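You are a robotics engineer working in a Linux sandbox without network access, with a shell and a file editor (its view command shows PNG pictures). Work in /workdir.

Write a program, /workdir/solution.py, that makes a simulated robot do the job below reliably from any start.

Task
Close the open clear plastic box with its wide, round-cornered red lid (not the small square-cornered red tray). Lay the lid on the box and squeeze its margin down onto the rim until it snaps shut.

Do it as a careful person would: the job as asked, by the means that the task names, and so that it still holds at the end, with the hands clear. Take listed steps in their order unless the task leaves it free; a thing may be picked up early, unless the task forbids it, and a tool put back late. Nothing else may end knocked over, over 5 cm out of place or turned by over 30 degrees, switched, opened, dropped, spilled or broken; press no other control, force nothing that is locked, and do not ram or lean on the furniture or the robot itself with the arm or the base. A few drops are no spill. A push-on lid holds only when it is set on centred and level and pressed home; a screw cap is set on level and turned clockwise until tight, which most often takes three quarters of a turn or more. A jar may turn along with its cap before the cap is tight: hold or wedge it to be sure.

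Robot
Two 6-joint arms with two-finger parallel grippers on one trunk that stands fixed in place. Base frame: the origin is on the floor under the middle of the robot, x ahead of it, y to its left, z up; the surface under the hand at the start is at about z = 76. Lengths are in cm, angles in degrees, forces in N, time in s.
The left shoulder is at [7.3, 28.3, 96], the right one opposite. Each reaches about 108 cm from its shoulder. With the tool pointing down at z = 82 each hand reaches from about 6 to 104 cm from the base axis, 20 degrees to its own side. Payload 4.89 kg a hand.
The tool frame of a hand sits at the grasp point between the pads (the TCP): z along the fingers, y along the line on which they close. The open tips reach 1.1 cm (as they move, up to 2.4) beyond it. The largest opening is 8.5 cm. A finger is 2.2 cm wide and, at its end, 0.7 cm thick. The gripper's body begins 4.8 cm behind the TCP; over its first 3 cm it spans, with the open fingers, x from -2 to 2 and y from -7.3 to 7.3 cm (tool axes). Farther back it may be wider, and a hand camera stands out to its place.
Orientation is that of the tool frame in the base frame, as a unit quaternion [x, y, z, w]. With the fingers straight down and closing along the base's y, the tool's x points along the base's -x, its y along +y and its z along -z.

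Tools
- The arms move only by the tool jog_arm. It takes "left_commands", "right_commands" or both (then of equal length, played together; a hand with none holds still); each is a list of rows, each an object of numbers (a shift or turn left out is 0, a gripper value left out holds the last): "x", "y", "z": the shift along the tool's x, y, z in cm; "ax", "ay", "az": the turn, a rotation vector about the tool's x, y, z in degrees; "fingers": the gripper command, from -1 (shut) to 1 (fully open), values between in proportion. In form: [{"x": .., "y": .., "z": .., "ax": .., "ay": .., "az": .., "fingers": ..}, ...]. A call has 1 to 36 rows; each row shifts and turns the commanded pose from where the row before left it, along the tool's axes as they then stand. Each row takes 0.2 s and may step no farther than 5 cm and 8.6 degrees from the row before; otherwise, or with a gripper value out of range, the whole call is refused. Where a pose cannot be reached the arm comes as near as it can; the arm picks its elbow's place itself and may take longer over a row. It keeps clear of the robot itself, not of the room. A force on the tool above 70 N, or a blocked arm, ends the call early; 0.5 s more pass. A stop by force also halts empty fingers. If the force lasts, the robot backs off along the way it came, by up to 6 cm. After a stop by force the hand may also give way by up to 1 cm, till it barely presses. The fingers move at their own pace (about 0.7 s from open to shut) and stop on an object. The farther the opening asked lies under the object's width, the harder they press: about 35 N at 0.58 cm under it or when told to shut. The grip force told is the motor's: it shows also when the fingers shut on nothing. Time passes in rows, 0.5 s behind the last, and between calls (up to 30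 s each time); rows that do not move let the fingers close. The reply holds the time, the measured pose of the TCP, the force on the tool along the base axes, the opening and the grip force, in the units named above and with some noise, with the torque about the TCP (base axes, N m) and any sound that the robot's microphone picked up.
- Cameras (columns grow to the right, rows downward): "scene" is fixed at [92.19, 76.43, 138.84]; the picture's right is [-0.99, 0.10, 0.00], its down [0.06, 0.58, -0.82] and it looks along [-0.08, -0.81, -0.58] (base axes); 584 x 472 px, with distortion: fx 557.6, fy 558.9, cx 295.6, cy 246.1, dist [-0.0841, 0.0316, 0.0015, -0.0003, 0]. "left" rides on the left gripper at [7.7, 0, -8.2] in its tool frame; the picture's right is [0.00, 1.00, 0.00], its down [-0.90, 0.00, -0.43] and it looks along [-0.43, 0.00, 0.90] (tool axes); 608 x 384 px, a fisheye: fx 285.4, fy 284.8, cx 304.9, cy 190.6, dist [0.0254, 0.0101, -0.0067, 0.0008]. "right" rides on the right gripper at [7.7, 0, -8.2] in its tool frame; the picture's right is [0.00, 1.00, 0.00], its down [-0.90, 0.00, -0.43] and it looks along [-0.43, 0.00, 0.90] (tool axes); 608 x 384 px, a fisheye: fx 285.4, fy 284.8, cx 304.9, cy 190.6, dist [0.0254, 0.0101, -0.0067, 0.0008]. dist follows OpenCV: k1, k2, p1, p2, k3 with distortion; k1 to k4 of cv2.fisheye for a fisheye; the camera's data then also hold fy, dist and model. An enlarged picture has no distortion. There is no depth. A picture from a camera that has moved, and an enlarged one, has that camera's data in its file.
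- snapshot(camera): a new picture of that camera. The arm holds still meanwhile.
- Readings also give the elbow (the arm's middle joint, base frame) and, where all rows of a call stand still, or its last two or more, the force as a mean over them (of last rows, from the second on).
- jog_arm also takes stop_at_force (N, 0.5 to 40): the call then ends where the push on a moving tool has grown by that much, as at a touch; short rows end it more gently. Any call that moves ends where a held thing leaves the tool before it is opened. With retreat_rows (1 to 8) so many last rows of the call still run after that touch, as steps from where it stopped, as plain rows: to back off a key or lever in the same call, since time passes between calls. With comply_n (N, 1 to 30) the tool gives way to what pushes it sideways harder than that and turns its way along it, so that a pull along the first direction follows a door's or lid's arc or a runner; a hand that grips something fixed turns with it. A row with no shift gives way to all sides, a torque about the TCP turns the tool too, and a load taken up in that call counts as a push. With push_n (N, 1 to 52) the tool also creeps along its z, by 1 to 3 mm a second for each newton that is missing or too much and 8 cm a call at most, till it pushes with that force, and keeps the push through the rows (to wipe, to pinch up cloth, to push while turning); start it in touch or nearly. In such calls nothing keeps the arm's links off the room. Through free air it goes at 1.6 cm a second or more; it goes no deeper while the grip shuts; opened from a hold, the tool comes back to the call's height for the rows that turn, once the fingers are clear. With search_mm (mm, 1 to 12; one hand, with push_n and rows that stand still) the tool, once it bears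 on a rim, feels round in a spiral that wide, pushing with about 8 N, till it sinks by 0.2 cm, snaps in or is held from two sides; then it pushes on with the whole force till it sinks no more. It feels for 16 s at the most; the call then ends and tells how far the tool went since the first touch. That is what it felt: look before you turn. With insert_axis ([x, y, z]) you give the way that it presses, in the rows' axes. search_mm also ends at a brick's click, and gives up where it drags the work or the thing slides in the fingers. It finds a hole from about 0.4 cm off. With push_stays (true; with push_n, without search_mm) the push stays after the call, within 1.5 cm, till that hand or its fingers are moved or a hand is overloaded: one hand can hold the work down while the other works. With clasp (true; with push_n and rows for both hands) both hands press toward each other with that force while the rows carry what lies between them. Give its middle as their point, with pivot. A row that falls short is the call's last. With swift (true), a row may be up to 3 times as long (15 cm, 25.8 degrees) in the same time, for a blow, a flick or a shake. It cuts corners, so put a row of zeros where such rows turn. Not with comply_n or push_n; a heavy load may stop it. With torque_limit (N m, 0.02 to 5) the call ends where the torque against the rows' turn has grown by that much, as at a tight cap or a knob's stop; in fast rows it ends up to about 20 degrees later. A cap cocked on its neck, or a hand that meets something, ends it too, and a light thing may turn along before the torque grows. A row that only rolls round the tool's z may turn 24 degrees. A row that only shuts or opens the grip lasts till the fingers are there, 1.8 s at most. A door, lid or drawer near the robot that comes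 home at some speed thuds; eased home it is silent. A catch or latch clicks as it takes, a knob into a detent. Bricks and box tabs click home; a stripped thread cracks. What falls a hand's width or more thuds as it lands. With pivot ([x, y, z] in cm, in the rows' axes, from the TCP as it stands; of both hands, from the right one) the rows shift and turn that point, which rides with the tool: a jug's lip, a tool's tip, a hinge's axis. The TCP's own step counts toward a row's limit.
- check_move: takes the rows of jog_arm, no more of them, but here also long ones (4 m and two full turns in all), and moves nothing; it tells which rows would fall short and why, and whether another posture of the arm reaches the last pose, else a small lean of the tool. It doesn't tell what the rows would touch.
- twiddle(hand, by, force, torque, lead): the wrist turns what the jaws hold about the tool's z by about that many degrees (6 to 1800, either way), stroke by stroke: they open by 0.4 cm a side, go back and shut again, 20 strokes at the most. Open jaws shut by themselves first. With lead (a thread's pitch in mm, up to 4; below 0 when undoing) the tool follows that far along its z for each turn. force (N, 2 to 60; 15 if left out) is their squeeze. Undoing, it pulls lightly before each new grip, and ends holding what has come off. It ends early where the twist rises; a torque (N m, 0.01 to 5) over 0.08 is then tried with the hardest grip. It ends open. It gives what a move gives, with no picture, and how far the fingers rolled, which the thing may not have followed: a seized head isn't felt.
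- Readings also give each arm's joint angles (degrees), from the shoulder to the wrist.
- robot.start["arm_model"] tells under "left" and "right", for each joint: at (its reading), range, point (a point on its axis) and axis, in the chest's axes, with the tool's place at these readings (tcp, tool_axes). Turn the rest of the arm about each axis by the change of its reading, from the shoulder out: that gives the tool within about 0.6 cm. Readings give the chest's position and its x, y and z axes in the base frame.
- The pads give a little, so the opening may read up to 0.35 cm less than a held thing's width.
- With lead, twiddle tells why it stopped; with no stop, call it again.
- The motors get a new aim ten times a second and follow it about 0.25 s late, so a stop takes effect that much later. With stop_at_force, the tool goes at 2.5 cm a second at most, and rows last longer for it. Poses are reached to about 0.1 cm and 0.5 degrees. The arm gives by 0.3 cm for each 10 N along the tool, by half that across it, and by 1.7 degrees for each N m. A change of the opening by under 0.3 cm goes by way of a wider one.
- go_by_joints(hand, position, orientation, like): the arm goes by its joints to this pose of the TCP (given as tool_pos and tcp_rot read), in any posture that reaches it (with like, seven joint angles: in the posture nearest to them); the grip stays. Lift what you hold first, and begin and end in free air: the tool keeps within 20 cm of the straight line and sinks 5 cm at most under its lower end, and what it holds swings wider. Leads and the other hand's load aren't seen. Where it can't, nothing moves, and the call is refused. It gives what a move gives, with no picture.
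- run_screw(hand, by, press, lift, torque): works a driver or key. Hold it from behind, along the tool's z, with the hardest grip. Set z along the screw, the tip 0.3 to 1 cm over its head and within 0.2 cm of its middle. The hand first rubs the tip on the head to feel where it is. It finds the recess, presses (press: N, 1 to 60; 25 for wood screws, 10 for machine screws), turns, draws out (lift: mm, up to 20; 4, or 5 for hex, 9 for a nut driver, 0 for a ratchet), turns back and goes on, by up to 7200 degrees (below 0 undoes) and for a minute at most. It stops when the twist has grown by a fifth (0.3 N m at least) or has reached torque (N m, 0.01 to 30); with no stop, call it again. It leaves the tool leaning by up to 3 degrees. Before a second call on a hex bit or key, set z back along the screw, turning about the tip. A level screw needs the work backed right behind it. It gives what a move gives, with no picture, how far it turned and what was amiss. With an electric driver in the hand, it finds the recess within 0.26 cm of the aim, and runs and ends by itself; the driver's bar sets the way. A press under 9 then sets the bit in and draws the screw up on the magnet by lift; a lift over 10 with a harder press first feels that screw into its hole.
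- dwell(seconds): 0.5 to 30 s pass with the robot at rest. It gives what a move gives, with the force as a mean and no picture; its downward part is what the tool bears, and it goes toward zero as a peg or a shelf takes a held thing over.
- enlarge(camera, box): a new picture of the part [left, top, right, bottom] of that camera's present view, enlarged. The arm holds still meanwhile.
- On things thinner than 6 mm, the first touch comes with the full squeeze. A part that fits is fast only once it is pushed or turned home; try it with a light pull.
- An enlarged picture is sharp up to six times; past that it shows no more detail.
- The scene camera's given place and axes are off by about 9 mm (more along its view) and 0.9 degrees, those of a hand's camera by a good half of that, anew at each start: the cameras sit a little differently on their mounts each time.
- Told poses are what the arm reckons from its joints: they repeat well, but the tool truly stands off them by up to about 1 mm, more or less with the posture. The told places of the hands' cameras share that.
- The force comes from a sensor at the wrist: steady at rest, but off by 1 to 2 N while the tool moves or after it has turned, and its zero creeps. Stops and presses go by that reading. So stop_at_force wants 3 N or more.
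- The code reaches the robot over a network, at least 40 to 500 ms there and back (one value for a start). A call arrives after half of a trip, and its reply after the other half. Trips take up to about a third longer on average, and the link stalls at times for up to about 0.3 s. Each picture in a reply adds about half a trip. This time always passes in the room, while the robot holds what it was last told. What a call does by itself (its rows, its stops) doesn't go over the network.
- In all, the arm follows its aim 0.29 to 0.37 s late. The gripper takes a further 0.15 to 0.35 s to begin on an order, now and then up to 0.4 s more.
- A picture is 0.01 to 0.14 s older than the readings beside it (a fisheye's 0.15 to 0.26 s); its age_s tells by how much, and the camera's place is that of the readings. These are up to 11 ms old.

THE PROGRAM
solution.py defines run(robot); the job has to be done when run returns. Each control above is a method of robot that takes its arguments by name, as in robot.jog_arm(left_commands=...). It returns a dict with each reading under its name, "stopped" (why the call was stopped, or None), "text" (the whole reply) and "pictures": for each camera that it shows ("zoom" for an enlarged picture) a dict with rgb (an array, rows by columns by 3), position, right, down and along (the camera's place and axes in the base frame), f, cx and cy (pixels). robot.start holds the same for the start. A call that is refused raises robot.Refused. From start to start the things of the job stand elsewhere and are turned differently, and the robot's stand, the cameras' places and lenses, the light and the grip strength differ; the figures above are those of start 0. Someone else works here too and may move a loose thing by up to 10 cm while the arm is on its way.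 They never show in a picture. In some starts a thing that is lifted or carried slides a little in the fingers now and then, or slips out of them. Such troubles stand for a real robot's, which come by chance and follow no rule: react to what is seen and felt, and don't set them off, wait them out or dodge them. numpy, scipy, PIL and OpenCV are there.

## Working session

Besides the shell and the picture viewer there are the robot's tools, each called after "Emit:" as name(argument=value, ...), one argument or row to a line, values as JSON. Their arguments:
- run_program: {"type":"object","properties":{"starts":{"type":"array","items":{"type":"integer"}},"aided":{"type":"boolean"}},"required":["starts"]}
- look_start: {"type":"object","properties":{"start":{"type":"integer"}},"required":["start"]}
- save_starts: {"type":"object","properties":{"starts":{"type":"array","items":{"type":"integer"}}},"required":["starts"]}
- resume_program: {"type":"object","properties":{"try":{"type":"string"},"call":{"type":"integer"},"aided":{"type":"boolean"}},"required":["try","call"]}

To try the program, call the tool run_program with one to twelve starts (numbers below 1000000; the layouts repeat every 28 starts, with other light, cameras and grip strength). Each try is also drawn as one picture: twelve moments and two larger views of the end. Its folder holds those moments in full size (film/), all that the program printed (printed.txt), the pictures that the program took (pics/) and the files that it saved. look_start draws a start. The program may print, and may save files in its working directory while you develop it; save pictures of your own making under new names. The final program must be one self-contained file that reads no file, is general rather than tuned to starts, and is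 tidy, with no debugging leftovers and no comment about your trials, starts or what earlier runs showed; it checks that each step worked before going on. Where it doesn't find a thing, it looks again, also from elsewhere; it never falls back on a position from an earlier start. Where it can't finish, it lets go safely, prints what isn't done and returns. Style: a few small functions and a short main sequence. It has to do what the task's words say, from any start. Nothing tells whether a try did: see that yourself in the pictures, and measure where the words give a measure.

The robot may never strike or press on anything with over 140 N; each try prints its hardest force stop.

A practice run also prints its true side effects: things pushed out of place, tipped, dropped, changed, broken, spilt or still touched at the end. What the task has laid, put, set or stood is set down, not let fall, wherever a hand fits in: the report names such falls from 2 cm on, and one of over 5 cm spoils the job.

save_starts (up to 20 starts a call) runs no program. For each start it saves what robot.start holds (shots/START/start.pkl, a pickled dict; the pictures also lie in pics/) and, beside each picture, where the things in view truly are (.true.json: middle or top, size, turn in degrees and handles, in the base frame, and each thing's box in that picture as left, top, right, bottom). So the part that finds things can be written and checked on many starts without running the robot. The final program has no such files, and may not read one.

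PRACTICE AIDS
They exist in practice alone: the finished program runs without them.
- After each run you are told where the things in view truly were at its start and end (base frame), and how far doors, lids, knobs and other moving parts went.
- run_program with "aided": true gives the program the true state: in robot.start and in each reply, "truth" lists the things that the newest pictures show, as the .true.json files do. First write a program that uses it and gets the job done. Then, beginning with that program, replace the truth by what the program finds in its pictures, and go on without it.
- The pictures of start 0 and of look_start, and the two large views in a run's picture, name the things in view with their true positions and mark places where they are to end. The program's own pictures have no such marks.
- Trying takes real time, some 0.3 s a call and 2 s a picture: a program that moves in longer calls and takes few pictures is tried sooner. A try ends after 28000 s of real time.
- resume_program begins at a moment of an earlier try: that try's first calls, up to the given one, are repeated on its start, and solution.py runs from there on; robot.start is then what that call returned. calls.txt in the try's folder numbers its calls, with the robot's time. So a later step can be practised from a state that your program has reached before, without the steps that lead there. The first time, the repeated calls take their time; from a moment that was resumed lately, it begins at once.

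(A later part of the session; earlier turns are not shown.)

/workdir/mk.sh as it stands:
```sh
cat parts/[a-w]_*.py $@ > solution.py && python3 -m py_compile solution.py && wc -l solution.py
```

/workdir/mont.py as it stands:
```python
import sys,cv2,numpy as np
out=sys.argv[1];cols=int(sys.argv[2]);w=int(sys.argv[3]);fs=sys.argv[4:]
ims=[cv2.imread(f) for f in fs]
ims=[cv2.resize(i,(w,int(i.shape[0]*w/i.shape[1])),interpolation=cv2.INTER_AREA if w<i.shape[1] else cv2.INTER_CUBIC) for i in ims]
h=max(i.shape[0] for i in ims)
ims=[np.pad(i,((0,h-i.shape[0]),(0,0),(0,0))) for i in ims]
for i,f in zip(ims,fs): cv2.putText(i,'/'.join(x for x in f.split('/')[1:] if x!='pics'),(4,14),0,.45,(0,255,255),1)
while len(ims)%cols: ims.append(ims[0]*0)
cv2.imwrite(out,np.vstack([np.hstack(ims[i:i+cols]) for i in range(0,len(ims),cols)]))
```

```bash
cd /workdir && cat parts/d_lid.py parts/e_box.py parts/f_find.py parts/g_work.py parts/h_main.py; cat parts/x_log.py; cat sm.py
```

```text
# ---------------------------------------------------------------- seeing the lid

def red_outlines(image):
    red, green, blue = cv2.split(cv2.GaussianBlur(image.astype(np.float32), (0, 0), 0.8))
    mask = (red - green > 0.25 * (red + green) + 3) & (abs(green - blue) < 0.45 * (red - green))
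    return cv2.findContours(mask.astype(np.uint8), cv2.RETR_EXTERNAL, cv2.CHAIN_APPROX_NONE)[0]


def spot_lid(square, picture):
    """The place of the largest red patch, with the share of the lid that it would fill."""
    view = square.view(picture)
    red = cv2.drawContours(np.zeros(view.shape[:2]), red_outlines(view), -1, 1, -1)
    return square.match(gaussian_filter(red, 0.5 / square.cell), LID_FACE, lambda yaw: 1)


def outside_lid(picture, pixels, lid, mount):
    """How far pixels lie outside the outline that the lid would show at this pose, in cm."""
    points = project(picture, placed(lid, LID_SHAPE), mount)
    hull = points[cv2.convexHull(points.astype(np.float32), returnPoints=False)[:, 0]]
    normals = unit(bearing((np.roll(hull, -1, 0) - hull).T) - 90)
    distances = (pixels @ normals.T - (hull * normals).sum(1)).max(1)
    return distances * apart(camera_pose(picture), lid) / picture["f"]


def edge_pixels(picture):
    """Points on the edge of the largest red patch, but for those on the picture's own edge."""
    pixels = max(red_outlines(picture["rgb"]), key=cv2.contourArea, default=np.zeros((0, 1, 2)))[::7, 0]
    return pixels[((pixels > 2) & (pixels < np.subtract(picture["rgb"].shape[1::-1], 3))).all(1)]


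def measure_lid(arm, rough):
    """The lid's pose from its outline in close views. At first sight it lies flat, which gauges the camera."""
    views = [(picture, edge_pixels(picture)) for picture in arm.close_views(rough)]
    if min(len(pixels) for _, pixels in views) < 50:
        raise Failed("nothing red shows from close by")

    def unpack(values):
        if arm.mount.any():
            return rough @ frame(*values), arm.mount
        return rough @ frame(*values[:2], LYING_Z - rough[2, 3], yaw=values[5]), values[2:5]

    def misfit(values):
        return np.concatenate([outside_lid(*view, *unpack(values)) for view in views])

    for lean in ((0, 0), (35, 0), (-35, 0), (0, 20), (0, -20)) if arm.mount.any() else [(0, 0)]:
        values = np.r_[0, 0, 0, lean, 0]
        for loss, slack in (("cauchy", 0.5), ("arctan", 0.3), ("arctan", 0.1)):
            values = least_squares(misfit, values, loss=loss, f_scale=slack, x_scale=[1, 1, 1, 5, 5, 5], ftol=1e-4).x
        if np.sum(abs(misfit(values)) < 0.1) > 220:
            lid, arm.mount = unpack(values)
            return lid
    raise Failed("the red patch hasn't the lid's outline")


# ---------------------------------------------------------------- seeing the box

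def ridges(view, cell, clutter):
    """Thin bright lines clear of opaque things, as complex numbers whose angle is twice the normal's."""
    view, width = np.log(view + 20), max(0.17 / cell, 1)
    xx, xy, yy, x, y = (gaussian_filter(view.mean(2), width, order, truncate=6)
                        for order in ((0, 2), (1, 1), (2, 0), (0, 1), (1, 0)))
    patch = np.ones((int(0.75 / cell) * 2 + 1,) * 2)
    calm = cv2.morphologyEx(cv2.morphologyEx(view, cv2.MORPH_OPEN, patch), cv2.MORPH_GRADIENT, patch).max(2) < clutter
    line = yy - xx - 2j * xy
    height = np.maximum(np.minimum(-xx - yy, abs(line)) - 0.3 * np.hypot(x, y) / width, 0)
    noise = np.median(np.r_[abs(line[view[..., 0] > 3]), 1])
    return calm * line / (abs(line) + 1e-9) * height / (height + noise + 1e-9)


def best_rim(square, pictures, clutter):
    field = np.mean([ridges(square.view(picture), square.cell, clutter) for picture in pictures], 0)
    return square.match(field, RIM, lambda yaw: np.exp(2j * np.radians(RIM_OUT + yaw)))


def spot_box(square, picture):
    """The place where a faint bright ring looks most like the box's rim, and its score."""
    return best_rim(square, [picture], 0.3)


def measure_box(arm, rough):
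    """The rim's pose, if close views from several sides agree on it."""
    box, score = best_rim(Square(rough, 14, 0.1, arm.mount), arm.close_views(rough), 1.0)
    if score < 0.4:
        raise Failed("no rim shows from close by")
    return box


# ---------------------------------------------------------------- finding things

Thing = namedtuple("Thing", "name height spot measure far_score near_score")
LID = Thing("lid", LYING_Z, spot_lid, measure_lid, 0.55, 0.55)
BOX = Thing("box", RIM_Z, spot_box, measure_box, 0.38, 0.15)


def places_to_look(robot, thing, last_seen):
    """Where it was last, where the scene camera shows it, then all over the space in reach."""
    yield from last_seen
    scene = robot.snapshot(camera="scene")["pictures"]["scene"]
    place, score = thing.spot(Square(frame(88, 0, thing.height), 55, 0.25), scene)
    if score > thing.far_score:
        yield place
    yield from (frame(*(radius * unit(angle)), thing.height) for angle in (0, 15, -15) for radius in (98, 78))


def find(arm, thing, last_seen):
    for roll in arm.rolls():
        for place in places_to_look(arm.robot, thing, last_seen):
            try:
                rough, score = thing.spot(Square(place, 26, 0.16, arm.mount), arm.glance(place, roll))
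                if score > thing.near_score:
                    return thing.measure(arm, rough)
            except Failed as failure:
                print(f"Looking elsewhere for the {thing.name}:", failure)
    raise Missing(f"the {thing.name} can't be found")


def lies_at(lid, z):
    """Whether the lid is level at that height."""
    return abs(placed(lid, RIM)[:, 2] - z).max() < 0.6


def find_lid(arm, *last_seen):
    lid = find(arm, LID, last_seen)
    return level(lid, LYING_Z) if lies_at(lid, LYING_Z) else lid


def find_box(arm, *last_seen):
    """Where the lid has to sit on the box, with x pointing away from the arm."""
    seat = raised(find(arm, BOX, last_seen), SEATED_Z - RIM_Z)
    return seat if abs(arm.roll(seat)) < 90 else seat @ frame(yaw=180)


# ---------------------------------------------------------------- choosing hand poses

def fingertips(x, y, z, yaw, lean, length=2.35):
    """A hand leant back about its closing axis, with the lowest edge of its fingertips at x, y, z."""
    return frame(x, y, z, yaw=yaw) @ frame(lean_y=-lean) @ frame(min(lean / 6, 1.1), 0, length)


def clear(hand, seat):
    """Whether the knuckles and the camera keep off the box and above low things on the desk."""
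    points = placed(inv(seat) @ hand, HAND_SHAPE)
    return points[:, 2].min() > -2.5 and not (np.c_[abs(points[:, :2]), points[:, 2]] < [10, 6.5, 0.8]).all(1).any()


def choose(arm, options, seat):
    """Of (penalty, hand poses), the option that an arm reaches with the most upright hand: (arm, *poses)."""
    for _, poses in sorted(options, key=lambda option: option[0] + max(map(tilt, option[1]))):
        for worker in (arm, arm.other):
            if all(tilt(pose) < 56 and clear(pose, seat) and worker.reaches(pose) for pose in poses):
                return worker, *poses
    return None


def end_first(lid, goal, seat):
    """Poses that take the lid over the box's edge lengthwise, so that it can't roll over if it falls there."""
    yaw = bearing(goal[:, 0])
    askew = wrap(2 * (bearing(goal[:2, 3] - lid[:2, 3]) - yaw)) / 2
    yaw += askew - np.clip(askew, -15, 15)
    return lid, *(frame(*toward(seat, pose, 17), SEATED_Z + 4, yaw=yaw) for pose in (lid, goal)), goal


def plan_carry(arm, lid, goal, seat):
    """A pinch at the middle of one side of the lid that stays in reach all the way to the goal."""
    ends = goal, goal @ frame(yaw=180)
    ways = [(lid, end) for end in ends] + [end_first(lid, end, seat) for end in ends if apart(lid, end) > 9]
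    sides = (7.8, 0, 90), (-7.8, 0, 90), (0, 4.3, 0), (0, -4.3, 0)
    grips = [fingertips(x, y, RECESS, yaw + flip, lean) for (x, y, yaw), flip, lean in product(sides, (0, 180), LEANS)]

    def penalty(way, grip):
        misses = sum(apart(lid @ grip, hand) < 3 for hand in arm.missed + arm.other.missed)
        turn = abs(bearing((inv(lid) @ way[1])[:, 0]))
        return 50 * (len(way) == 2) + 25 * misses + turn / 8

    return choose(arm, [(penalty(way, grip), np.array(way) @ grip) for way, grip in product(ways, grips)], seat)


def plan_nudge(arm, lid, seat):
    """A push of the shut fingers on the lid's skirt, where that hangs farthest and lowest over the rim."""
    off = inv(seat) @ lid
    off = off if off[0, 0] > 0 else off @ frame(yaw=180)
    edges = [frame(yaw=flip) @ frame(x, y, yaw=yaw)
             for flip in (0, 180) for x, y, yaw in ((-8.5, 0, 0), (-4, -4.9, 90), (4, -4.9, 90))]
    edge = min(edges, key=lambda edge: (inv(edge) @ off @ edge)[0, 3] - 4 * (off @ edge)[2, 0])
    inward = (inv(edge) @ off @ edge)[0, 3]
    stroke = [seat @ edge @ frame(x, 0, -0.7) for x in (inward - 2.2, max(inward, -0.5) - 0.1)]
    return choose(arm, [(abs(yaw) / 20, [tip @ frame(yaw=yaw) @ frame(lean_y=-lean) @ frame(z=2.4) for tip in stroke])
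                        for yaw, lean in (*product((0, 90, -90), LEANS), (180, 0))], seat)


def plan_squeeze(arm, lid):
    """Both open fingertips on the margin, straight across the lid or across one of its corners."""
    seat = level(lid, SEATED_Z)
    spans = ((0, 0, 0), (-3, 0, 0), (-4.1, -1.9, 57), (-4.1, 1.9, -57))
    return choose(arm, [(3 * abs(x), [seat @ frame(yaw=flip) @ fingertips(x, y, 0.85, yaw, lean, 1.35)])
                        for (x, y, yaw), flip, lean in product(spans, (0, 180), LEANS)], seat)


# ---------------------------------------------------------------- handling the lid

def pinch(arm, hand, lid):
    """Feel for the floor of the recess with one finger, ease off, and shut on the margin."""
    arm.fingers(2.5)
    above, below = (frame(*(height * lid[:3, 2])) @ hand for height in (0.9, -0.55))
    arm.go(above @ frame(z=12), above)
    arm.move(raised(arm.pose, 0.17) if arm.feel(below, 4) else raised(hand, 0.05))
    if not 0.9 < arm.fingers(0) < 1.5:
        arm.missed.append(hand)
        raise Failed("the fingers missed the lid's margin")


def set_down(arm):
    """Lower what the hand holds until it rests on something, and let go."""
    if arm.read("gripper_force") > 10 and arm.read("finger_gap") > 0.3:
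        arm.feel(raised(arm.pose, DESK + 3 - arm.pose[2, 3]), 3.5)
    arm.fingers(1.8)


def carry(lid, seat, arm, *stops):
    """Take the lid through the hand poses, low over the desk and rising only beside the box."""
    held, end = inv(stops[0]) @ lid, stops[-1]
    way = [hand for a, b in zip(stops, stops[1:]) for hand in arm.way(a, b, 3.5, held)[:-1]]

    def aloft(hand):
        height = SEATED_Z + 4 if apart(hand @ held, seat) < 21 else LYING_Z + 3.3
        return raised(hand, height - (hand @ held)[2, 3])

    try:
        pinch(arm, stops[0], lid)
        arm.move(*map(aloft, [*way, end]), raised(end, 0.5), step=3.6, held=held)
        if arm.read("finger_gap") < 0.9:
            raise Failed("the lid slipped out of the fingers")
    finally:
        set_down(arm)
    return end @ held


def nudge(arm, start, end):
    arm.fingers(0)
    arm.go(start @ frame(z=12), start)
    arm.move(end, step=0.3)
    arm.move(start)


def squeeze(arm, hand):
    """Press the margin down onto the rim with both fingertips."""
    arm.fingers(7.9)
    arm.go(raised(hand, 0.7) @ frame(z=12), raised(hand, 0.7))
    arm.feel(raised(hand, -2.2), 22)
    arm.jog(arm.rows(arm.pose, raised(arm.pose, 3), 1))


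# ---------------------------------------------------------------- the job

def nearly_on(lid, seat):
    off = abs(inv(seat) @ lid)
    return (off[:3, 3] < [2, 1.8, 1.6]).all() and off[0, 0] > 0.975


def needed(plan):
    if plan is None:
        raise Missing("no hand can get at the lid")
    return plan


def resting_places(lid, seat, home):
    """Where the lid may be put on the desk for a fresh grip: back where it was, or part of the way there."""
    beside = toward(seat, home, 21)
    places = (home, frame(*beside, LYING_Z, yaw=figures(seat)[5]),
              frame(*beside, LYING_Z + 2, *(figures(lid)[3:] * [0.5, 0.5, 1])))
    return [place for place in places if apart(place, lid) > 3]


def move_lid(arm, lid, seat, goals):
    """Carry the lid to the first of the goals for which one grip will do."""
    if len(arm.missed + arm.other.missed) > 8:
        raise Missing("the lid's margin can't be gripped as it lies")
    plans = filter(None, (plan_carry(arm, lid, goal, seat) for goal in goals))
    return carry(lid, seat, *needed(next(plans, None)))


def park(*arms):
    for arm in arms:
        with suppress(Failed):
            arm.park()


def survey(arm):
    """Find the lid and the box; the arm nearer to the box does the looking from then on."""
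    lid, seat = find_lid(arm), find_box(arm)
    return survey(arm.other) if arm.other.excess(seat) < arm.excess(seat) - 10 else (arm, lid, seat)


def next_step(arm, lid, seat, home, afresh):
    """Take the step that the lid's place calls for; tell where the lid should be after it."""
    if lies_at(lid, SEATED_Z):
        squeeze(*needed(plan_squeeze(arm, lid)))
    elif afresh:
        return move_lid(arm, lid, seat, resting_places(lid, seat, home))
    elif nearly_on(lid, seat) and (plan := plan_nudge(arm, lid, seat)):
        nudge(*plan)
    else:
        return move_lid(arm, lid, seat, [seat @ LAID_ON, *resting_places(lid, seat, home)])
    return lid


def close_box(arm, lid, seat):
    """Work and look in turn, until the lid has been heard to snap and is seen on the box."""
    home, steps = lid, 0
    for _ in range(30):
        try:
            lid = next_step(arm, lid, seat, home, afresh=steps > 4)
            steps += 1
        except Failed as failure:
            print("Looking again:", failure)
        lid = find_lid(arm, lid)
        if lid[2, 3] < SEATED_Z - 1.5:
            seat, steps = find_box(arm, level(seat, RIM_Z)), 0
        elif arm.heard_snap or arm.other.heard_snap:
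            return
    raise Missing("the lid didn't snap shut")


def run(robot):
    left, right = Arm(robot, "left"), Arm(robot, "right")
    left.other, right.other = right, left
    park(left, right)
    try:
        close_box(*survey(left))
        print("The lid has snapped shut.")
    except Missing as failure:
        print("The box is not closed:", failure)
    park(left, right)


# ---- development logging
_T={};_f=open('log.txt','w');_B='lidded plastic box';_now=[0];_held=[0]
def _log(*a): print(f'{_now[0]:.0f}',*a,file=_f,flush=True)
def _fig(p):
    e=figures(p);e[5]=(e[5]+90)%180-90;return '['+' '.join(f'{v:.1f}' for v in e)+']'
def _tp(n): return frame(*_T[n]['centre'],yaw=_T[n]['yaw'])
def _state():
    if 'lid' not in _T or _B not in _T: return ''
    e=figures(inv(_tp(_B))@_tp('lid'));b=_T[_B]
    return f"| rel {e[0]:.1f} {e[1]:.1f} {(e[5]+90)%180-90:.0f} z{_T['lid']['centre'][2]} t{_T['lid']['tilt']} box {b['centre'][0]} {b['centre'][1]} {b['yaw']:.0f} t{b['tilt']}"
class _Robot:
    def __init__(s,r): s.r=r;s.start=r.start;s.Refused=r.Refused;s.note(r.start)
    def note(s,x):
        _now[0]=x.get('time',_now[0])
        for t in x.get('truth',[]):
            if t['name']==_B and _B in _T and np.linalg.norm(np.subtract(t['centre'],_T[_B]['centre']))>1.5: _log('BOXMOVE',_T[_B]['centre'],t['centre'])
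            if t['name']=='lid' and t['name'] in _T and not(t['name']=='lid' and _held[0]) and np.linalg.norm(np.subtract(t['centre'],_T[t['name']]['centre']))>2: _log('MOVED',t['name'],_T[t['name']]['centre'],t['centre'])
            _T[t['name']]=t
        for l in x.get('text','').splitlines():
            if l.startswith('heard'): _log(l)
        if x.get('stopped') and 'left the tool' not in x['stopped'] and 'was asked' not in x['stopped']: _log('STOP',x['stopped'][:110])
        return x
    def __getattr__(s,n): return lambda **k:s.note(getattr(s.r,n)(**k))
def _wrap(name,show):
    fn=globals()[name]
    def w(*a,**k):
        try:
            r=fn(*a,**k)
            if name in('pinch','measure_lid'): _held[0]=name=='pinch'
        except Exception as e: _log(name,'EXC',str(e)[:70],_state());raise
        _log(name,show(r,*a));return r
    globals()[name]=w
def _err(r,n): return 'None' if r is None else (_fig(r) if n not in _T else 'err '+_fig(inv(_tp(n))@r))
_wrap('measure_lid',lambda r,*a:_err(r,'lid'));_wrap('measure_box',lambda r,*a:_err(r,_B))
_wrap('choose',lambda r,*a:r and r[0].name+' '+' '.join(f'tilt{tilt(p):.0f} roll{r[0].roll(p):.0f}' for p in r[1:])+' at '+str(np.round((inv(a[2])@r[-1]@frame(z=-2.4))[:2,3],1)))
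_wrap('pinch',lambda r,arm,hand,lid:f"dz {arm.pose[2,3]-hand[2,3]:.2f} gap {arm.read('finger_gap')}")
for _n in('carry','nudge','squeeze'): _wrap(_n,lambda r,*a:f"{'True' if r is True else ''} {_state()}")
_wrap('best_rim',lambda r,sq,p,c:f'{len(p)} {r[1]:.2f}')
LID=LID._replace(measure=measure_lid);BOX=BOX._replace(measure=measure_box)
_p=print
def print(*a,**k): _p(*a,**k) if k else _log('PRINT',*[str(x)[-60:] for x in a])
_mv=Arm.move
def _move(s,*p,**k):
    try: _mv(s,*p,**k)
    except Failed as e:
        if 'short' in str(e): _log('SHORT',np.round(figures(s.pose)-figures(p[-1]),1),np.round(figures(p[-1])),s.read('joint angles'))
        raise
Arm.move=_move
_run=run
def run(robot):
    import traceback
    try: _run(_Robot(robot))
    except Exception: traceback.print_exc(file=open('err.txt','w'));_p('CRASH')
    _log('end',_state())
import glob,sys,re
for f in sorted(glob.glob(f'runs/{sys.argv[1]}*/log.txt'),key=lambda f:int(f.split('start')[1].split('/')[0])):
    o=[]
    for l in open(f):
        w=l.split();st=re.search(r'rel (.*) box',l);st=st and st.group(1)
        if w[1] in('carry','nudge','squeeze'): o.append(w[1][0].upper()+('!'+('drop' if 'held' in l or 'slipped' in l else ' '.join(w[3:8])) if 'EXC' in l else '')+('+' if 'True' in l else f'({st})'))
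        elif w[1] in('BOXMOVE','SHORT','MOVED','STOP'): o.append(w[1]+'@'+w[0])
        elif w[1].startswith('measure') and 'EXC' in l: o.append(w[1][8:]+'?')
        elif w[1]=='PRINT' and 'not closed' in l: o.append(' '.join(w[6:]))
        elif w[1]=='end': o.append(f'END {w[0]}s '+('OK' if 'z81.9 t0' in l else 'FAIL'))
    o=[x.replace("the fingers didn't meet the",'nomeet').replace("the fingers missed the lid's",'miss') for i,x in enumerate(o) if i==0 or x!=o[i-1]]
    print(f.split('start')[1].split('/')[0],*o)
```

```bash
cd /workdir && sh mk.sh && awk 'length>120{print FILENAME": "FNR": "length}' solution.py; python3 -m pyflakes solution.py 2>&1 | head; grep -n "truth\|open(" solution.py
```

```text
617 solution.py
python3.13: No module named pyflakes
```

Emit:
run_program(
  starts=[224,225,226,227,228,229,230,231,232,233,234,235],
)

```text
start 224: the program ran to its end; ended at 119 s after 61 calls; force stops 0; side effects: none; picture: runs/052_start224/film.png
truly, at the start (base frame, cm): lidded plastic box middle [105.6, 22.9, 79.0], turned 138.0 degrees; lid middle [84.9, -11.3, 77.8], turned -135.0 degrees; brass hex nut middle [72.8, -40.3, 78.5], turned -133.0 degrees; flat digital scale tare button middle [82.7, -32.5, 77.9], slid to -0.0 (shut 0.0, open 0.2); M8 thread gauge middle [72.8, -40.3, 77.7], turned -133.0 degrees; M6 thread gauge middle [67.2, -46.0, 77.7], turned -136.0 degrees
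truly, at the end (base frame, cm): lidded plastic box middle [105.9, 22.6, 79.0], turned 138.0 degrees; thick hex bolt middle [54.9, -58.2, 78.2], turned -135.0 degrees; beech bolt stand middle [57.3, -55.9, 77.2], turned -135.0 degrees; M6 thread gauge middle [67.2, -46.0, 77.7], turned -136.0 degrees; marker pen middle [65.8, -58.7, 76.9], turned -127.0 degrees; M8 thread gauge middle [72.8, -40.3, 77.7], turned -133.0 degrees
truly, parts that move: flat digital scale tare button slides from 0 (shut) to 2 (open) mm: -0 at the start, -0 to -0 on the way, -0 at the end
The lid has snapped shut.

start 225: the program ran to its end; ended at 178 s after 84 calls; force stops 0; side effects: none; picture: runs/052_start225/film.png
truly, at the start (base frame, cm): lidded plastic box middle [96.0, 8.8, 79.0], turned -174.0 degrees; brass hex nut middle [72.8, -40.3, 78.5], turned -133.0 degrees; lid middle [84.9, -11.3, 77.8], turned -135.0 degrees; M8 thread gauge middle [72.8, -40.3, 77.7], turned -133.0 degrees
truly, at the end (base frame, cm): lidded plastic box middle [96.3, 8.9, 79.0], turned -174.0 degrees; thick hex bolt middle [54.9, -58.2, 78.2], turned -135.0 degrees; beech bolt stand middle [57.3, -55.9, 77.2], turned -135.0 degrees; M6 thread gauge middle [67.2, -46.0, 77.7], turned -136.0 degrees; marker pen middle [65.8, -58.7, 76.9], turned -127.0 degrees; brass hex nut middle [72.8, -40.3, 78.5], turned -133.0 degrees; M8 thread gauge middle [72.8, -40.3, 77.7], turned -133.0 degrees
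truly, parts that move: flat digital scale tare button slides from 0 (shut) to 2 (open) mm: -0 at the start, -0 to -0 on the way, -0 at the end
Looking again: stopped in row 8 (left hand): the held thing left the tool; the commanded pose is now the measured one
The lid has snapped shut.

start 226: the program ran to its end; ended at 298 s after 168 calls; force stops 0; side effects: none; picture: runs/052_start226/film.png
truly, at the start (base frame, cm): lidded plastic box middle [95.8, 31.2, 79.0], turned 42.0 degrees; brass hex nut middle [69.3, -29.7, 78.5], turned -133.0 degrees; flat digital scale tare button middle [79.1, -21.8, 77.9], slid to -0.0 (shut 0.0, open 0.2); M8 thread gauge middle [69.3, -29.7, 77.7], turned -133.0 degrees; M6 thread gauge middle [63.6, -35.4, 77.7], turned -136.0 degrees; lid middle [81.3, -0.7, 77.8], turned -135.0 degrees; flat digital scale middle [89.1, -24.0, 76.9], turned -135.0 degrees; thin hex bolt middle [56.1, -42.9, 77.8], turned -135.0 degrees; bench sponge middle [80.6, -41.0, 77.6]; beech bolt stand middle [53.7, -45.3, 77.2], turned -135.0 degrees; marker pen middle [62.2, -48.1, 76.9], turned -127.0 degrees; thick hex bolt middle [51.4, -47.6, 78.2], turned -135.0 degrees
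truly, at the end (base frame, cm): lidded plastic box middle [96.2, 31.5, 79.0], turned 42.0 degrees; thick hex bolt middle [51.4, -47.6, 78.2], turned -135.0 degrees; beech bolt stand middle [53.7, -45.3, 77.2], turned -135.0 degrees; marker pen middle [62.2, -48.1, 76.9], turned -127.0 degrees; M6 thread gauge middle [63.6, -35.4, 77.7], turned -136.0 degrees; white lens cloth middle [68.0, -64.9, 76.1], its own corners [[64.2, -57.4, 76.1], [64.3, -57.6, 76.2], [75.9, -66.8, 76.2], [75.9, -66.6, 76.1]], 54% lying open
truly, parts that move: flat digital scale tare button slides from 0 (shut) to 2 (open) mm: -0 at the start, -0 to -0 on the way, -0 at the end
Looking elsewhere for the box: no rim shows from close by
Looking elsewhere for the box: no rim shows from close by
Looking again: stopped in row 5 (left hand): the held thing left the tool; the commanded pose is now the measured one
Looking again: stopped in row 6 (left hand): the held thing left the tool; the commanded pose is now the measured one
Looking again: the fingers missed the lid's margin
Looking again: stopped in row 9 (left hand): the held thing left the tool; the commanded pose is now the measured one
The lid has snapped shut.

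start 227: the program ran to its end; ended at 173 s after 79 calls; force stops 0; side effects: none; picture: runs/052_start227/film.png
truly, at the start (base frame, cm): lidded plastic box middle [84.1, 6.2, 79.0], turned 51.0 degrees; brass hex nut middle [72.8, -40.3, 78.5], turned -133.0 degrees; M8 thread gauge middle [72.8, -40.3, 77.7], turned -133.0 degrees; M6 thread gauge middle [67.2, -46.0, 77.7], turned -136.0 degrees; flat digital scale tare button middle [82.7, -32.5, 77.9], slid to -0.0 (shut 0.0, open 0.2); thin hex bolt middle [59.6, -53.5, 77.8], turned -135.0 degrees; beech bolt stand middle [57.3, -55.9, 77.2], turned -135.0 degrees; lid middle [84.9, -11.3, 77.8], turned -135.0 degrees; thick hex bolt middle [54.9, -58.2, 78.2], turned -135.0 degrees
truly, at the end (base frame, cm): lidded plastic box middle [84.4, 6.4, 79.0], turned 51.0 degrees; thick hex bolt middle [54.9, -58.2, 78.2], turned -135.0 degrees; beech bolt stand middle [57.3, -55.9, 77.2], turned -135.0 degrees; M6 thread gauge middle [67.2, -46.0, 77.7], turned -136.0 degrees; marker pen middle [65.8, -58.7, 76.9], turned -127.0 degrees; brass hex nut middle [72.8, -40.3, 78.5], turned -133.0 degrees; M8 thread gauge middle [72.8, -40.3, 77.7], turned -133.0 degrees
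truly, parts that move: flat digital scale tare button slides from 0 (shut) to 2 (open) mm: -0 at the start, -0 to -0 on the way, -0 at the end
The lid has snapped shut.

start 228: the program ran to its end; ended at 128 s after 61 calls; force stops 0; side effects: none; picture: runs/052_start228/film.png
truly, at the start (base frame, cm): lidded plastic box middle [87.9, 15.6, 79.0], turned -168.0 degrees; brass hex nut middle [69.3, -36.8, 78.5], turned -133.0 degrees; M8 thread gauge middle [69.3, -36.8, 77.7], turned -133.0 degrees; M6 thread gauge middle [63.6, -42.4, 77.7], turned -136.0 degrees; flat digital scale tare button middle [79.1, -28.9, 77.9], slid to -0.0 (shut 0.0, open 0.2); lid middle [81.3, -7.8, 77.8], turned -135.0 degrees; thin hex bolt middle [56.1, -50.0, 77.8], turned -135.0 degrees; beech bolt stand middle [53.7, -52.3, 77.2], turned -135.0 degrees; thick hex bolt middle [51.4, -54.7, 78.2], turned -135.0 degrees
truly, at the end (base frame, cm): lidded plastic box middle [88.4, 15.7, 79.0], turned -168.0 degrees; thick hex bolt middle [51.4, -54.7, 78.2], turned -135.0 degrees; beech bolt stand middle [53.7, -52.3, 77.2], turned -135.0 degrees; marker pen middle [62.2, -55.2, 76.9], turned -127.0 degrees; M6 thread gauge middle [63.6, -42.4, 77.7], turned -136.0 degrees; M8 thread gauge middle [69.3, -36.8, 77.7], turned -133.0 degrees
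truly, parts that move: flat digital scale tare button slides from 0 (shut) to 2 (open) mm: -0 at the start, -0 to -0 on the way, -0 at the end
The lid has snapped shut.

start 229: the program ran to its end; ended at 121 s after 61 calls; force stops 0; side effects: none; picture: runs/052_start229/film.png
truly, at the start (base frame, cm): lidded plastic box middle [91.5, 19.4, 79.0], turned 166.0 degrees; brass hex nut middle [69.3, -36.8, 78.5], turned -133.0 degrees; M8 thread gauge middle [69.3, -36.8, 77.7], turned -133.0 degrees; M6 thread gauge middle [63.6, -42.4, 77.7], turned -136.0 degrees; flat digital scale tare button middle [79.1, -28.9, 77.9], slid to -0.0 (shut 0.0, open 0.2); lid middle [81.3, -7.8, 77.8], turned -135.0 degrees; thin hex bolt middle [56.1, -50.0, 77.8], turned -135.0 degrees; beech bolt stand middle [53.7, -52.3, 77.2], turned -135.0 degrees; thick hex bolt middle [51.4, -54.7, 78.2], turned -135.0 degrees
truly, at the end (base frame, cm): lidded plastic box middle [92.1, 19.1, 79.0], turned 166.0 degrees; thick hex bolt middle [51.4, -54.7, 78.2], turned -135.0 degrees; beech bolt stand middle [53.7, -52.3, 77.2], turned -135.0 degrees; marker pen middle [62.2, -55.2, 76.9], turned -127.0 degrees; M6 thread gauge middle [63.6, -42.4, 77.7], turned -136.0 degrees; brass hex nut middle [69.3, -36.8, 78.5], turned -133.0 degrees; M8 thread gauge middle [69.3, -36.8, 77.7], turned -133.0 degrees
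truly, parts that move: flat digital scale tare button slides from 0 (shut) to 2 (open) mm: -0 at the start, -0 to -0 on the way, -0 at the end
The lid has snapped shut.

start 230: the program ran to its end; ended at 147 s after 77 calls; force stops 0; side effects: none; picture: runs/052_start230/film.png
truly, at the start (base frame, cm): lidded plastic box middle [103.6, 27.4, 79.0], turned 151.0 degrees; flat digital scale tare button middle [79.1, -28.9, 77.9], slid to -0.0 (shut 0.0, open 0.2); lid middle [81.3, -7.8, 77.8], turned -135.0 degrees; brass hex nut middle [69.3, -36.8, 78.5], turned -133.0 degrees; M8 thread gauge middle [69.3, -36.8, 77.7], turned -133.0 degrees; flat digital scale middle [89.1, -31.1, 76.9], turned -135.0 degrees; M6 thread gauge middle [63.6, -42.4, 77.7], turned -136.0 degrees; bench sponge middle [80.6, -48.1, 77.6]; thin hex bolt middle [56.1, -50.0, 77.8], turned -135.0 degrees; glass cleaner bottle trigger middle [90.6, -55.3, 94.0], turned to -0.0 degrees (shut 0.0, open 20.0); beech bolt stand middle [53.7, -52.3, 77.2], turned -135.0 degrees; marker pen middle [62.2, -55.2, 76.9], turned -127.0 degrees
truly, at the end (base frame, cm): lidded plastic box middle [104.0, 27.0, 79.0], turned 150.0 degrees; thick hex bolt middle [51.4, -54.7, 78.2], turned -135.0 degrees; beech bolt stand middle [53.7, -52.3, 77.2], turned -135.0 degrees; marker pen middle [62.2, -55.2, 76.9], turned -127.0 degrees; M6 thread gauge middle [63.6, -42.4, 77.7], turned -136.0 degrees; M8 thread gauge middle [69.3, -36.8, 77.7], turned -133.0 degrees
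truly, parts that move: flat digital scale tare button slides from 0 (shut) to 2 (open) mm: -0 at the start, -0 to -0 on the way, -0 at the end; glass cleaner bottle trigger turns from 0 (shut) to 20 (open) degrees: -0 at the start, -0 to -0 on the way, -0 at the end
Looking elsewhere for the box: no rim shows from close by
Looking elsewhere for the box: no rim shows from close by
The lid has snapped shut.

start 231: the program ran to its end; ended at 115 s after 61 calls; force stops 0; side effects: none; picture: runs/052_start231/film.png
truly, at the start (base frame, cm): lidded plastic box middle [102.7, 27.5, 79.0], turned -76.0 degrees; lid middle [81.3, -7.8, 77.8], turned -135.0 degrees; brass hex nut middle [69.3, -36.8, 78.5], turned -133.0 degrees; M8 thread gauge middle [69.3, -36.8, 77.7], turned -133.0 degrees; flat digital scale tare button middle [79.1, -28.9, 77.9], slid to -0.0 (shut 0.0, open 0.2); M6 thread gauge middle [63.6, -42.4, 77.7], turned -136.0 degrees; thin hex bolt middle [56.1, -50.0, 77.8], turned -135.0 degrees
truly, at the end (base frame, cm): lidded plastic box middle [103.0, 26.9, 79.0], turned -76.0 degrees; thick hex bolt middle [51.4, -54.7, 78.2], turned -135.0 degrees; beech bolt stand middle [53.7, -52.3, 77.2], turned -135.0 degrees; marker pen middle [62.2, -55.1, 76.9], turned -127.0 degrees; M6 thread gauge middle [63.6, -42.4, 77.7], turned -136.0 degrees; M8 thread gauge middle [69.3, -36.8, 77.7], turned -133.0 degrees
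truly, parts that move: flat digital scale tare button slides from 0 (shut) to 2 (open) mm: -0 at the start, -0 to -0 on the way, -0 at the end
The lid has snapped shut.

start 232: the program ran to its end; ended at 238 s after 128 calls; force stops 0; side effects: none; picture: runs/052_start232/film.png
truly, at the start (base frame, cm): lidded plastic box middle [96.2, 25.2, 79.0], turned -52.0 degrees; brass hex nut middle [72.8, -33.2, 78.5], turned -133.0 degrees; M8 thread gauge middle [72.8, -33.2, 77.7], turned -133.0 degrees; M6 thread gauge middle [67.2, -38.9, 77.7], turned -136.0 degrees; flat digital scale tare button middle [82.7, -25.4, 77.9], slid to -0.0 (shut 0.0, open 0.2); lid middle [84.9, -4.2, 77.8], turned -135.0 degrees; thin hex bolt middle [59.6, -46.4, 77.8], turned -135.0 degrees; beech bolt stand middle [57.3, -48.8, 77.2], turned -135.0 degrees; thick hex bolt middle [54.9, -51.1, 78.2], turned -135.0 degrees
truly, at the end (base frame, cm): lidded plastic box middle [96.6, 24.7, 79.0], turned -51.0 degrees; thick hex bolt middle [54.9, -51.1, 78.2], turned -135.0 degrees; beech bolt stand middle [57.3, -48.8, 77.2], turned -135.0 degrees; marker pen middle [65.8, -51.6, 76.9], turned -127.0 degrees; M6 thread gauge middle [67.2, -38.9, 77.7], turned -136.0 degrees
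truly, parts that move: flat digital scale tare button slides from 0 (shut) to 2 (open) mm: -0 at the start, -0 to -0 on the way, -0 at the end
Looking again: the fingers missed the lid's margin
Looking again: stopped in row 13 (left hand): the held thing left the tool; the commanded pose is now the measured one
Looking again: the fingers missed the lid's margin
The lid has snapped shut.

start 233: the program ran to its end; ended at 160 s after 67 calls; force stops 0; side effects: none; picture: runs/052_start233/film.png
truly, at the start (base frame, cm): lidded plastic box middle [99.1, -2.5, 79.0], turned 48.0 degrees; brass hex nut middle [69.3, -43.8, 78.5], turned -133.0 degrees; lid middle [81.3, -14.8, 77.8], turned -135.0 degrees; M8 thread gauge middle [69.3, -43.8, 77.7], turned -133.0 degrees; flat digital scale tare button middle [79.1, -36.0, 77.9], slid to -0.0 (shut 0.0, open 0.2); M6 thread gauge middle [63.6, -49.5, 77.7], turned -136.0 degrees
truly, at the end (base frame, cm): lidded plastic box middle [99.4, -2.2, 79.0], turned 49.0 degrees; thick hex bolt middle [51.4, -61.8, 78.2], turned -135.0 degrees; beech bolt stand middle [53.7, -59.4, 77.2], turned -135.0 degrees; M6 thread gauge middle [63.6, -49.5, 77.7], turned -136.0 degrees; marker pen middle [62.2, -62.2, 76.9], turned -127.0 degrees; brass hex nut middle [69.3, -43.8, 78.5], turned -133.0 degrees; M8 thread gauge middle [69.3, -43.8, 77.7], turned -133.0 degrees
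truly, parts that move: flat digital scale tare button slides from 0 (shut) to 2 (open) mm: -0 at the start, -0 to -0 on the way, -0 at the end
The lid has snapped shut.

start 234: the program ran to its end; ended at 192 s after 100 calls; force stops 0; side effects: none; picture: runs/052_start234/film.png
truly, at the start (base frame, cm): lidded plastic box middle [97.2, 10.2, 79.0], turned 113.0 degrees; brass hex nut middle [76.4, -36.8, 78.5], turned -133.0 degrees; M8 thread gauge middle [76.4, -36.8, 77.7], turned -133.0 degrees; M6 thread gauge middle [70.7, -42.4, 77.7], turned -136.0 degrees
truly, at the end (base frame, cm): lidded plastic box middle [97.5, 9.8, 79.0], turned 114.0 degrees; thick hex bolt middle [58.5, -54.7, 78.2], turned -135.0 degrees; beech bolt stand middle [60.8, -52.3, 77.2], turned -135.0 degrees; marker pen middle [69.3, -55.2, 76.9], turned -127.0 degrees; M6 thread gauge middle [70.7, -42.4, 77.7], turned -136.0 degrees
truly, parts that move: flat digital scale tare button slides from 0 (shut) to 2 (open) mm: -0 at the start, -0 to -0 on the way, -0 at the end; top tool pedestal drawer slides from 0 (shut) to 455 (open) mm: 0 at the start, 0 to 0 on the way, 0 at the end; glass cleaner bottle trigger turns from 0 (shut) to 20 (open) degrees: -0 at the start, -0 to -0 on the way, -0 at the end
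Looking again: stopped in row 10 (right hand): the held thing left the tool; the commanded pose is now the measured one
The lid has snapped shut.

start 235: the program ran to its end; ended at 110 s after 61 calls; force stops 0; side effects: none; picture: runs/052_start235/film.png
truly, at the start (base frame, cm): lidded plastic box middle [107.8, 24.7, 79.0], turned 27.0 degrees; lid middle [81.3, -7.8, 77.8], turned -135.0 degrees; brass hex nut middle [69.3, -36.8, 78.5], turned -133.0 degrees; M8 thread gauge middle [69.3, -36.8, 77.7], turned -133.0 degrees; flat digital scale tare button middle [79.1, -28.9, 77.9], slid to -0.0 (shut 0.0, open 0.2); M6 thread gauge middle [63.6, -42.4, 77.7], turned -136.0 degrees
truly, at the end (base frame, cm): thick hex bolt middle [51.4, -54.7, 78.2], turned -135.0 degrees; beech bolt stand middle [53.7, -52.3, 77.2], turned -135.0 degrees; marker pen middle [62.2, -55.1, 76.9], turned -127.0 degrees; M6 thread gauge middle [63.6, -42.4, 77.7], turned -136.0 degrees; brass hex nut middle [69.3, -36.8, 78.5], turned -133.0 degrees; M8 thread gauge middle [69.3, -36.8, 77.7], turned -133.0 degrees
truly, parts that move: flat digital scale tare button slides from 0 (shut) to 2 (open) mm: -0 at the start, -0 to -0 on the way, -0 at the end
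The lid has snapped shut.
```

```bash
cd /workdir; cp solution.py old/sol052.py; ls runs/052_start226 runs/052_start226/film; ls runs/052_start226/pics | tail -8; for s in $(seq 224 235); do ls runs/052_start$s/pics/*.png | tail -2 | head -1; done > /tmp/l.txt; python3 mont.py my/m.png 4 380 $(cat /tmp/l.txt)
```

```text
runs/052_start226:
calls.txt
film
film.png
pics
printed.txt
solution.py

runs/052_start226/film:
00_0s.png
01_17s.png
02_35s.png
03_62s.png
04_80s.png
05_100s.png
06_118s.png
07_143s.png
08_170s.png
09_217s.png
10_260s.png
11_298s.png
192_left.json
192_left.png
194_zoom.json
194_zoom.png
196_zoom.json
196_zoom.png
199_zoom.json
199_zoom.png
```

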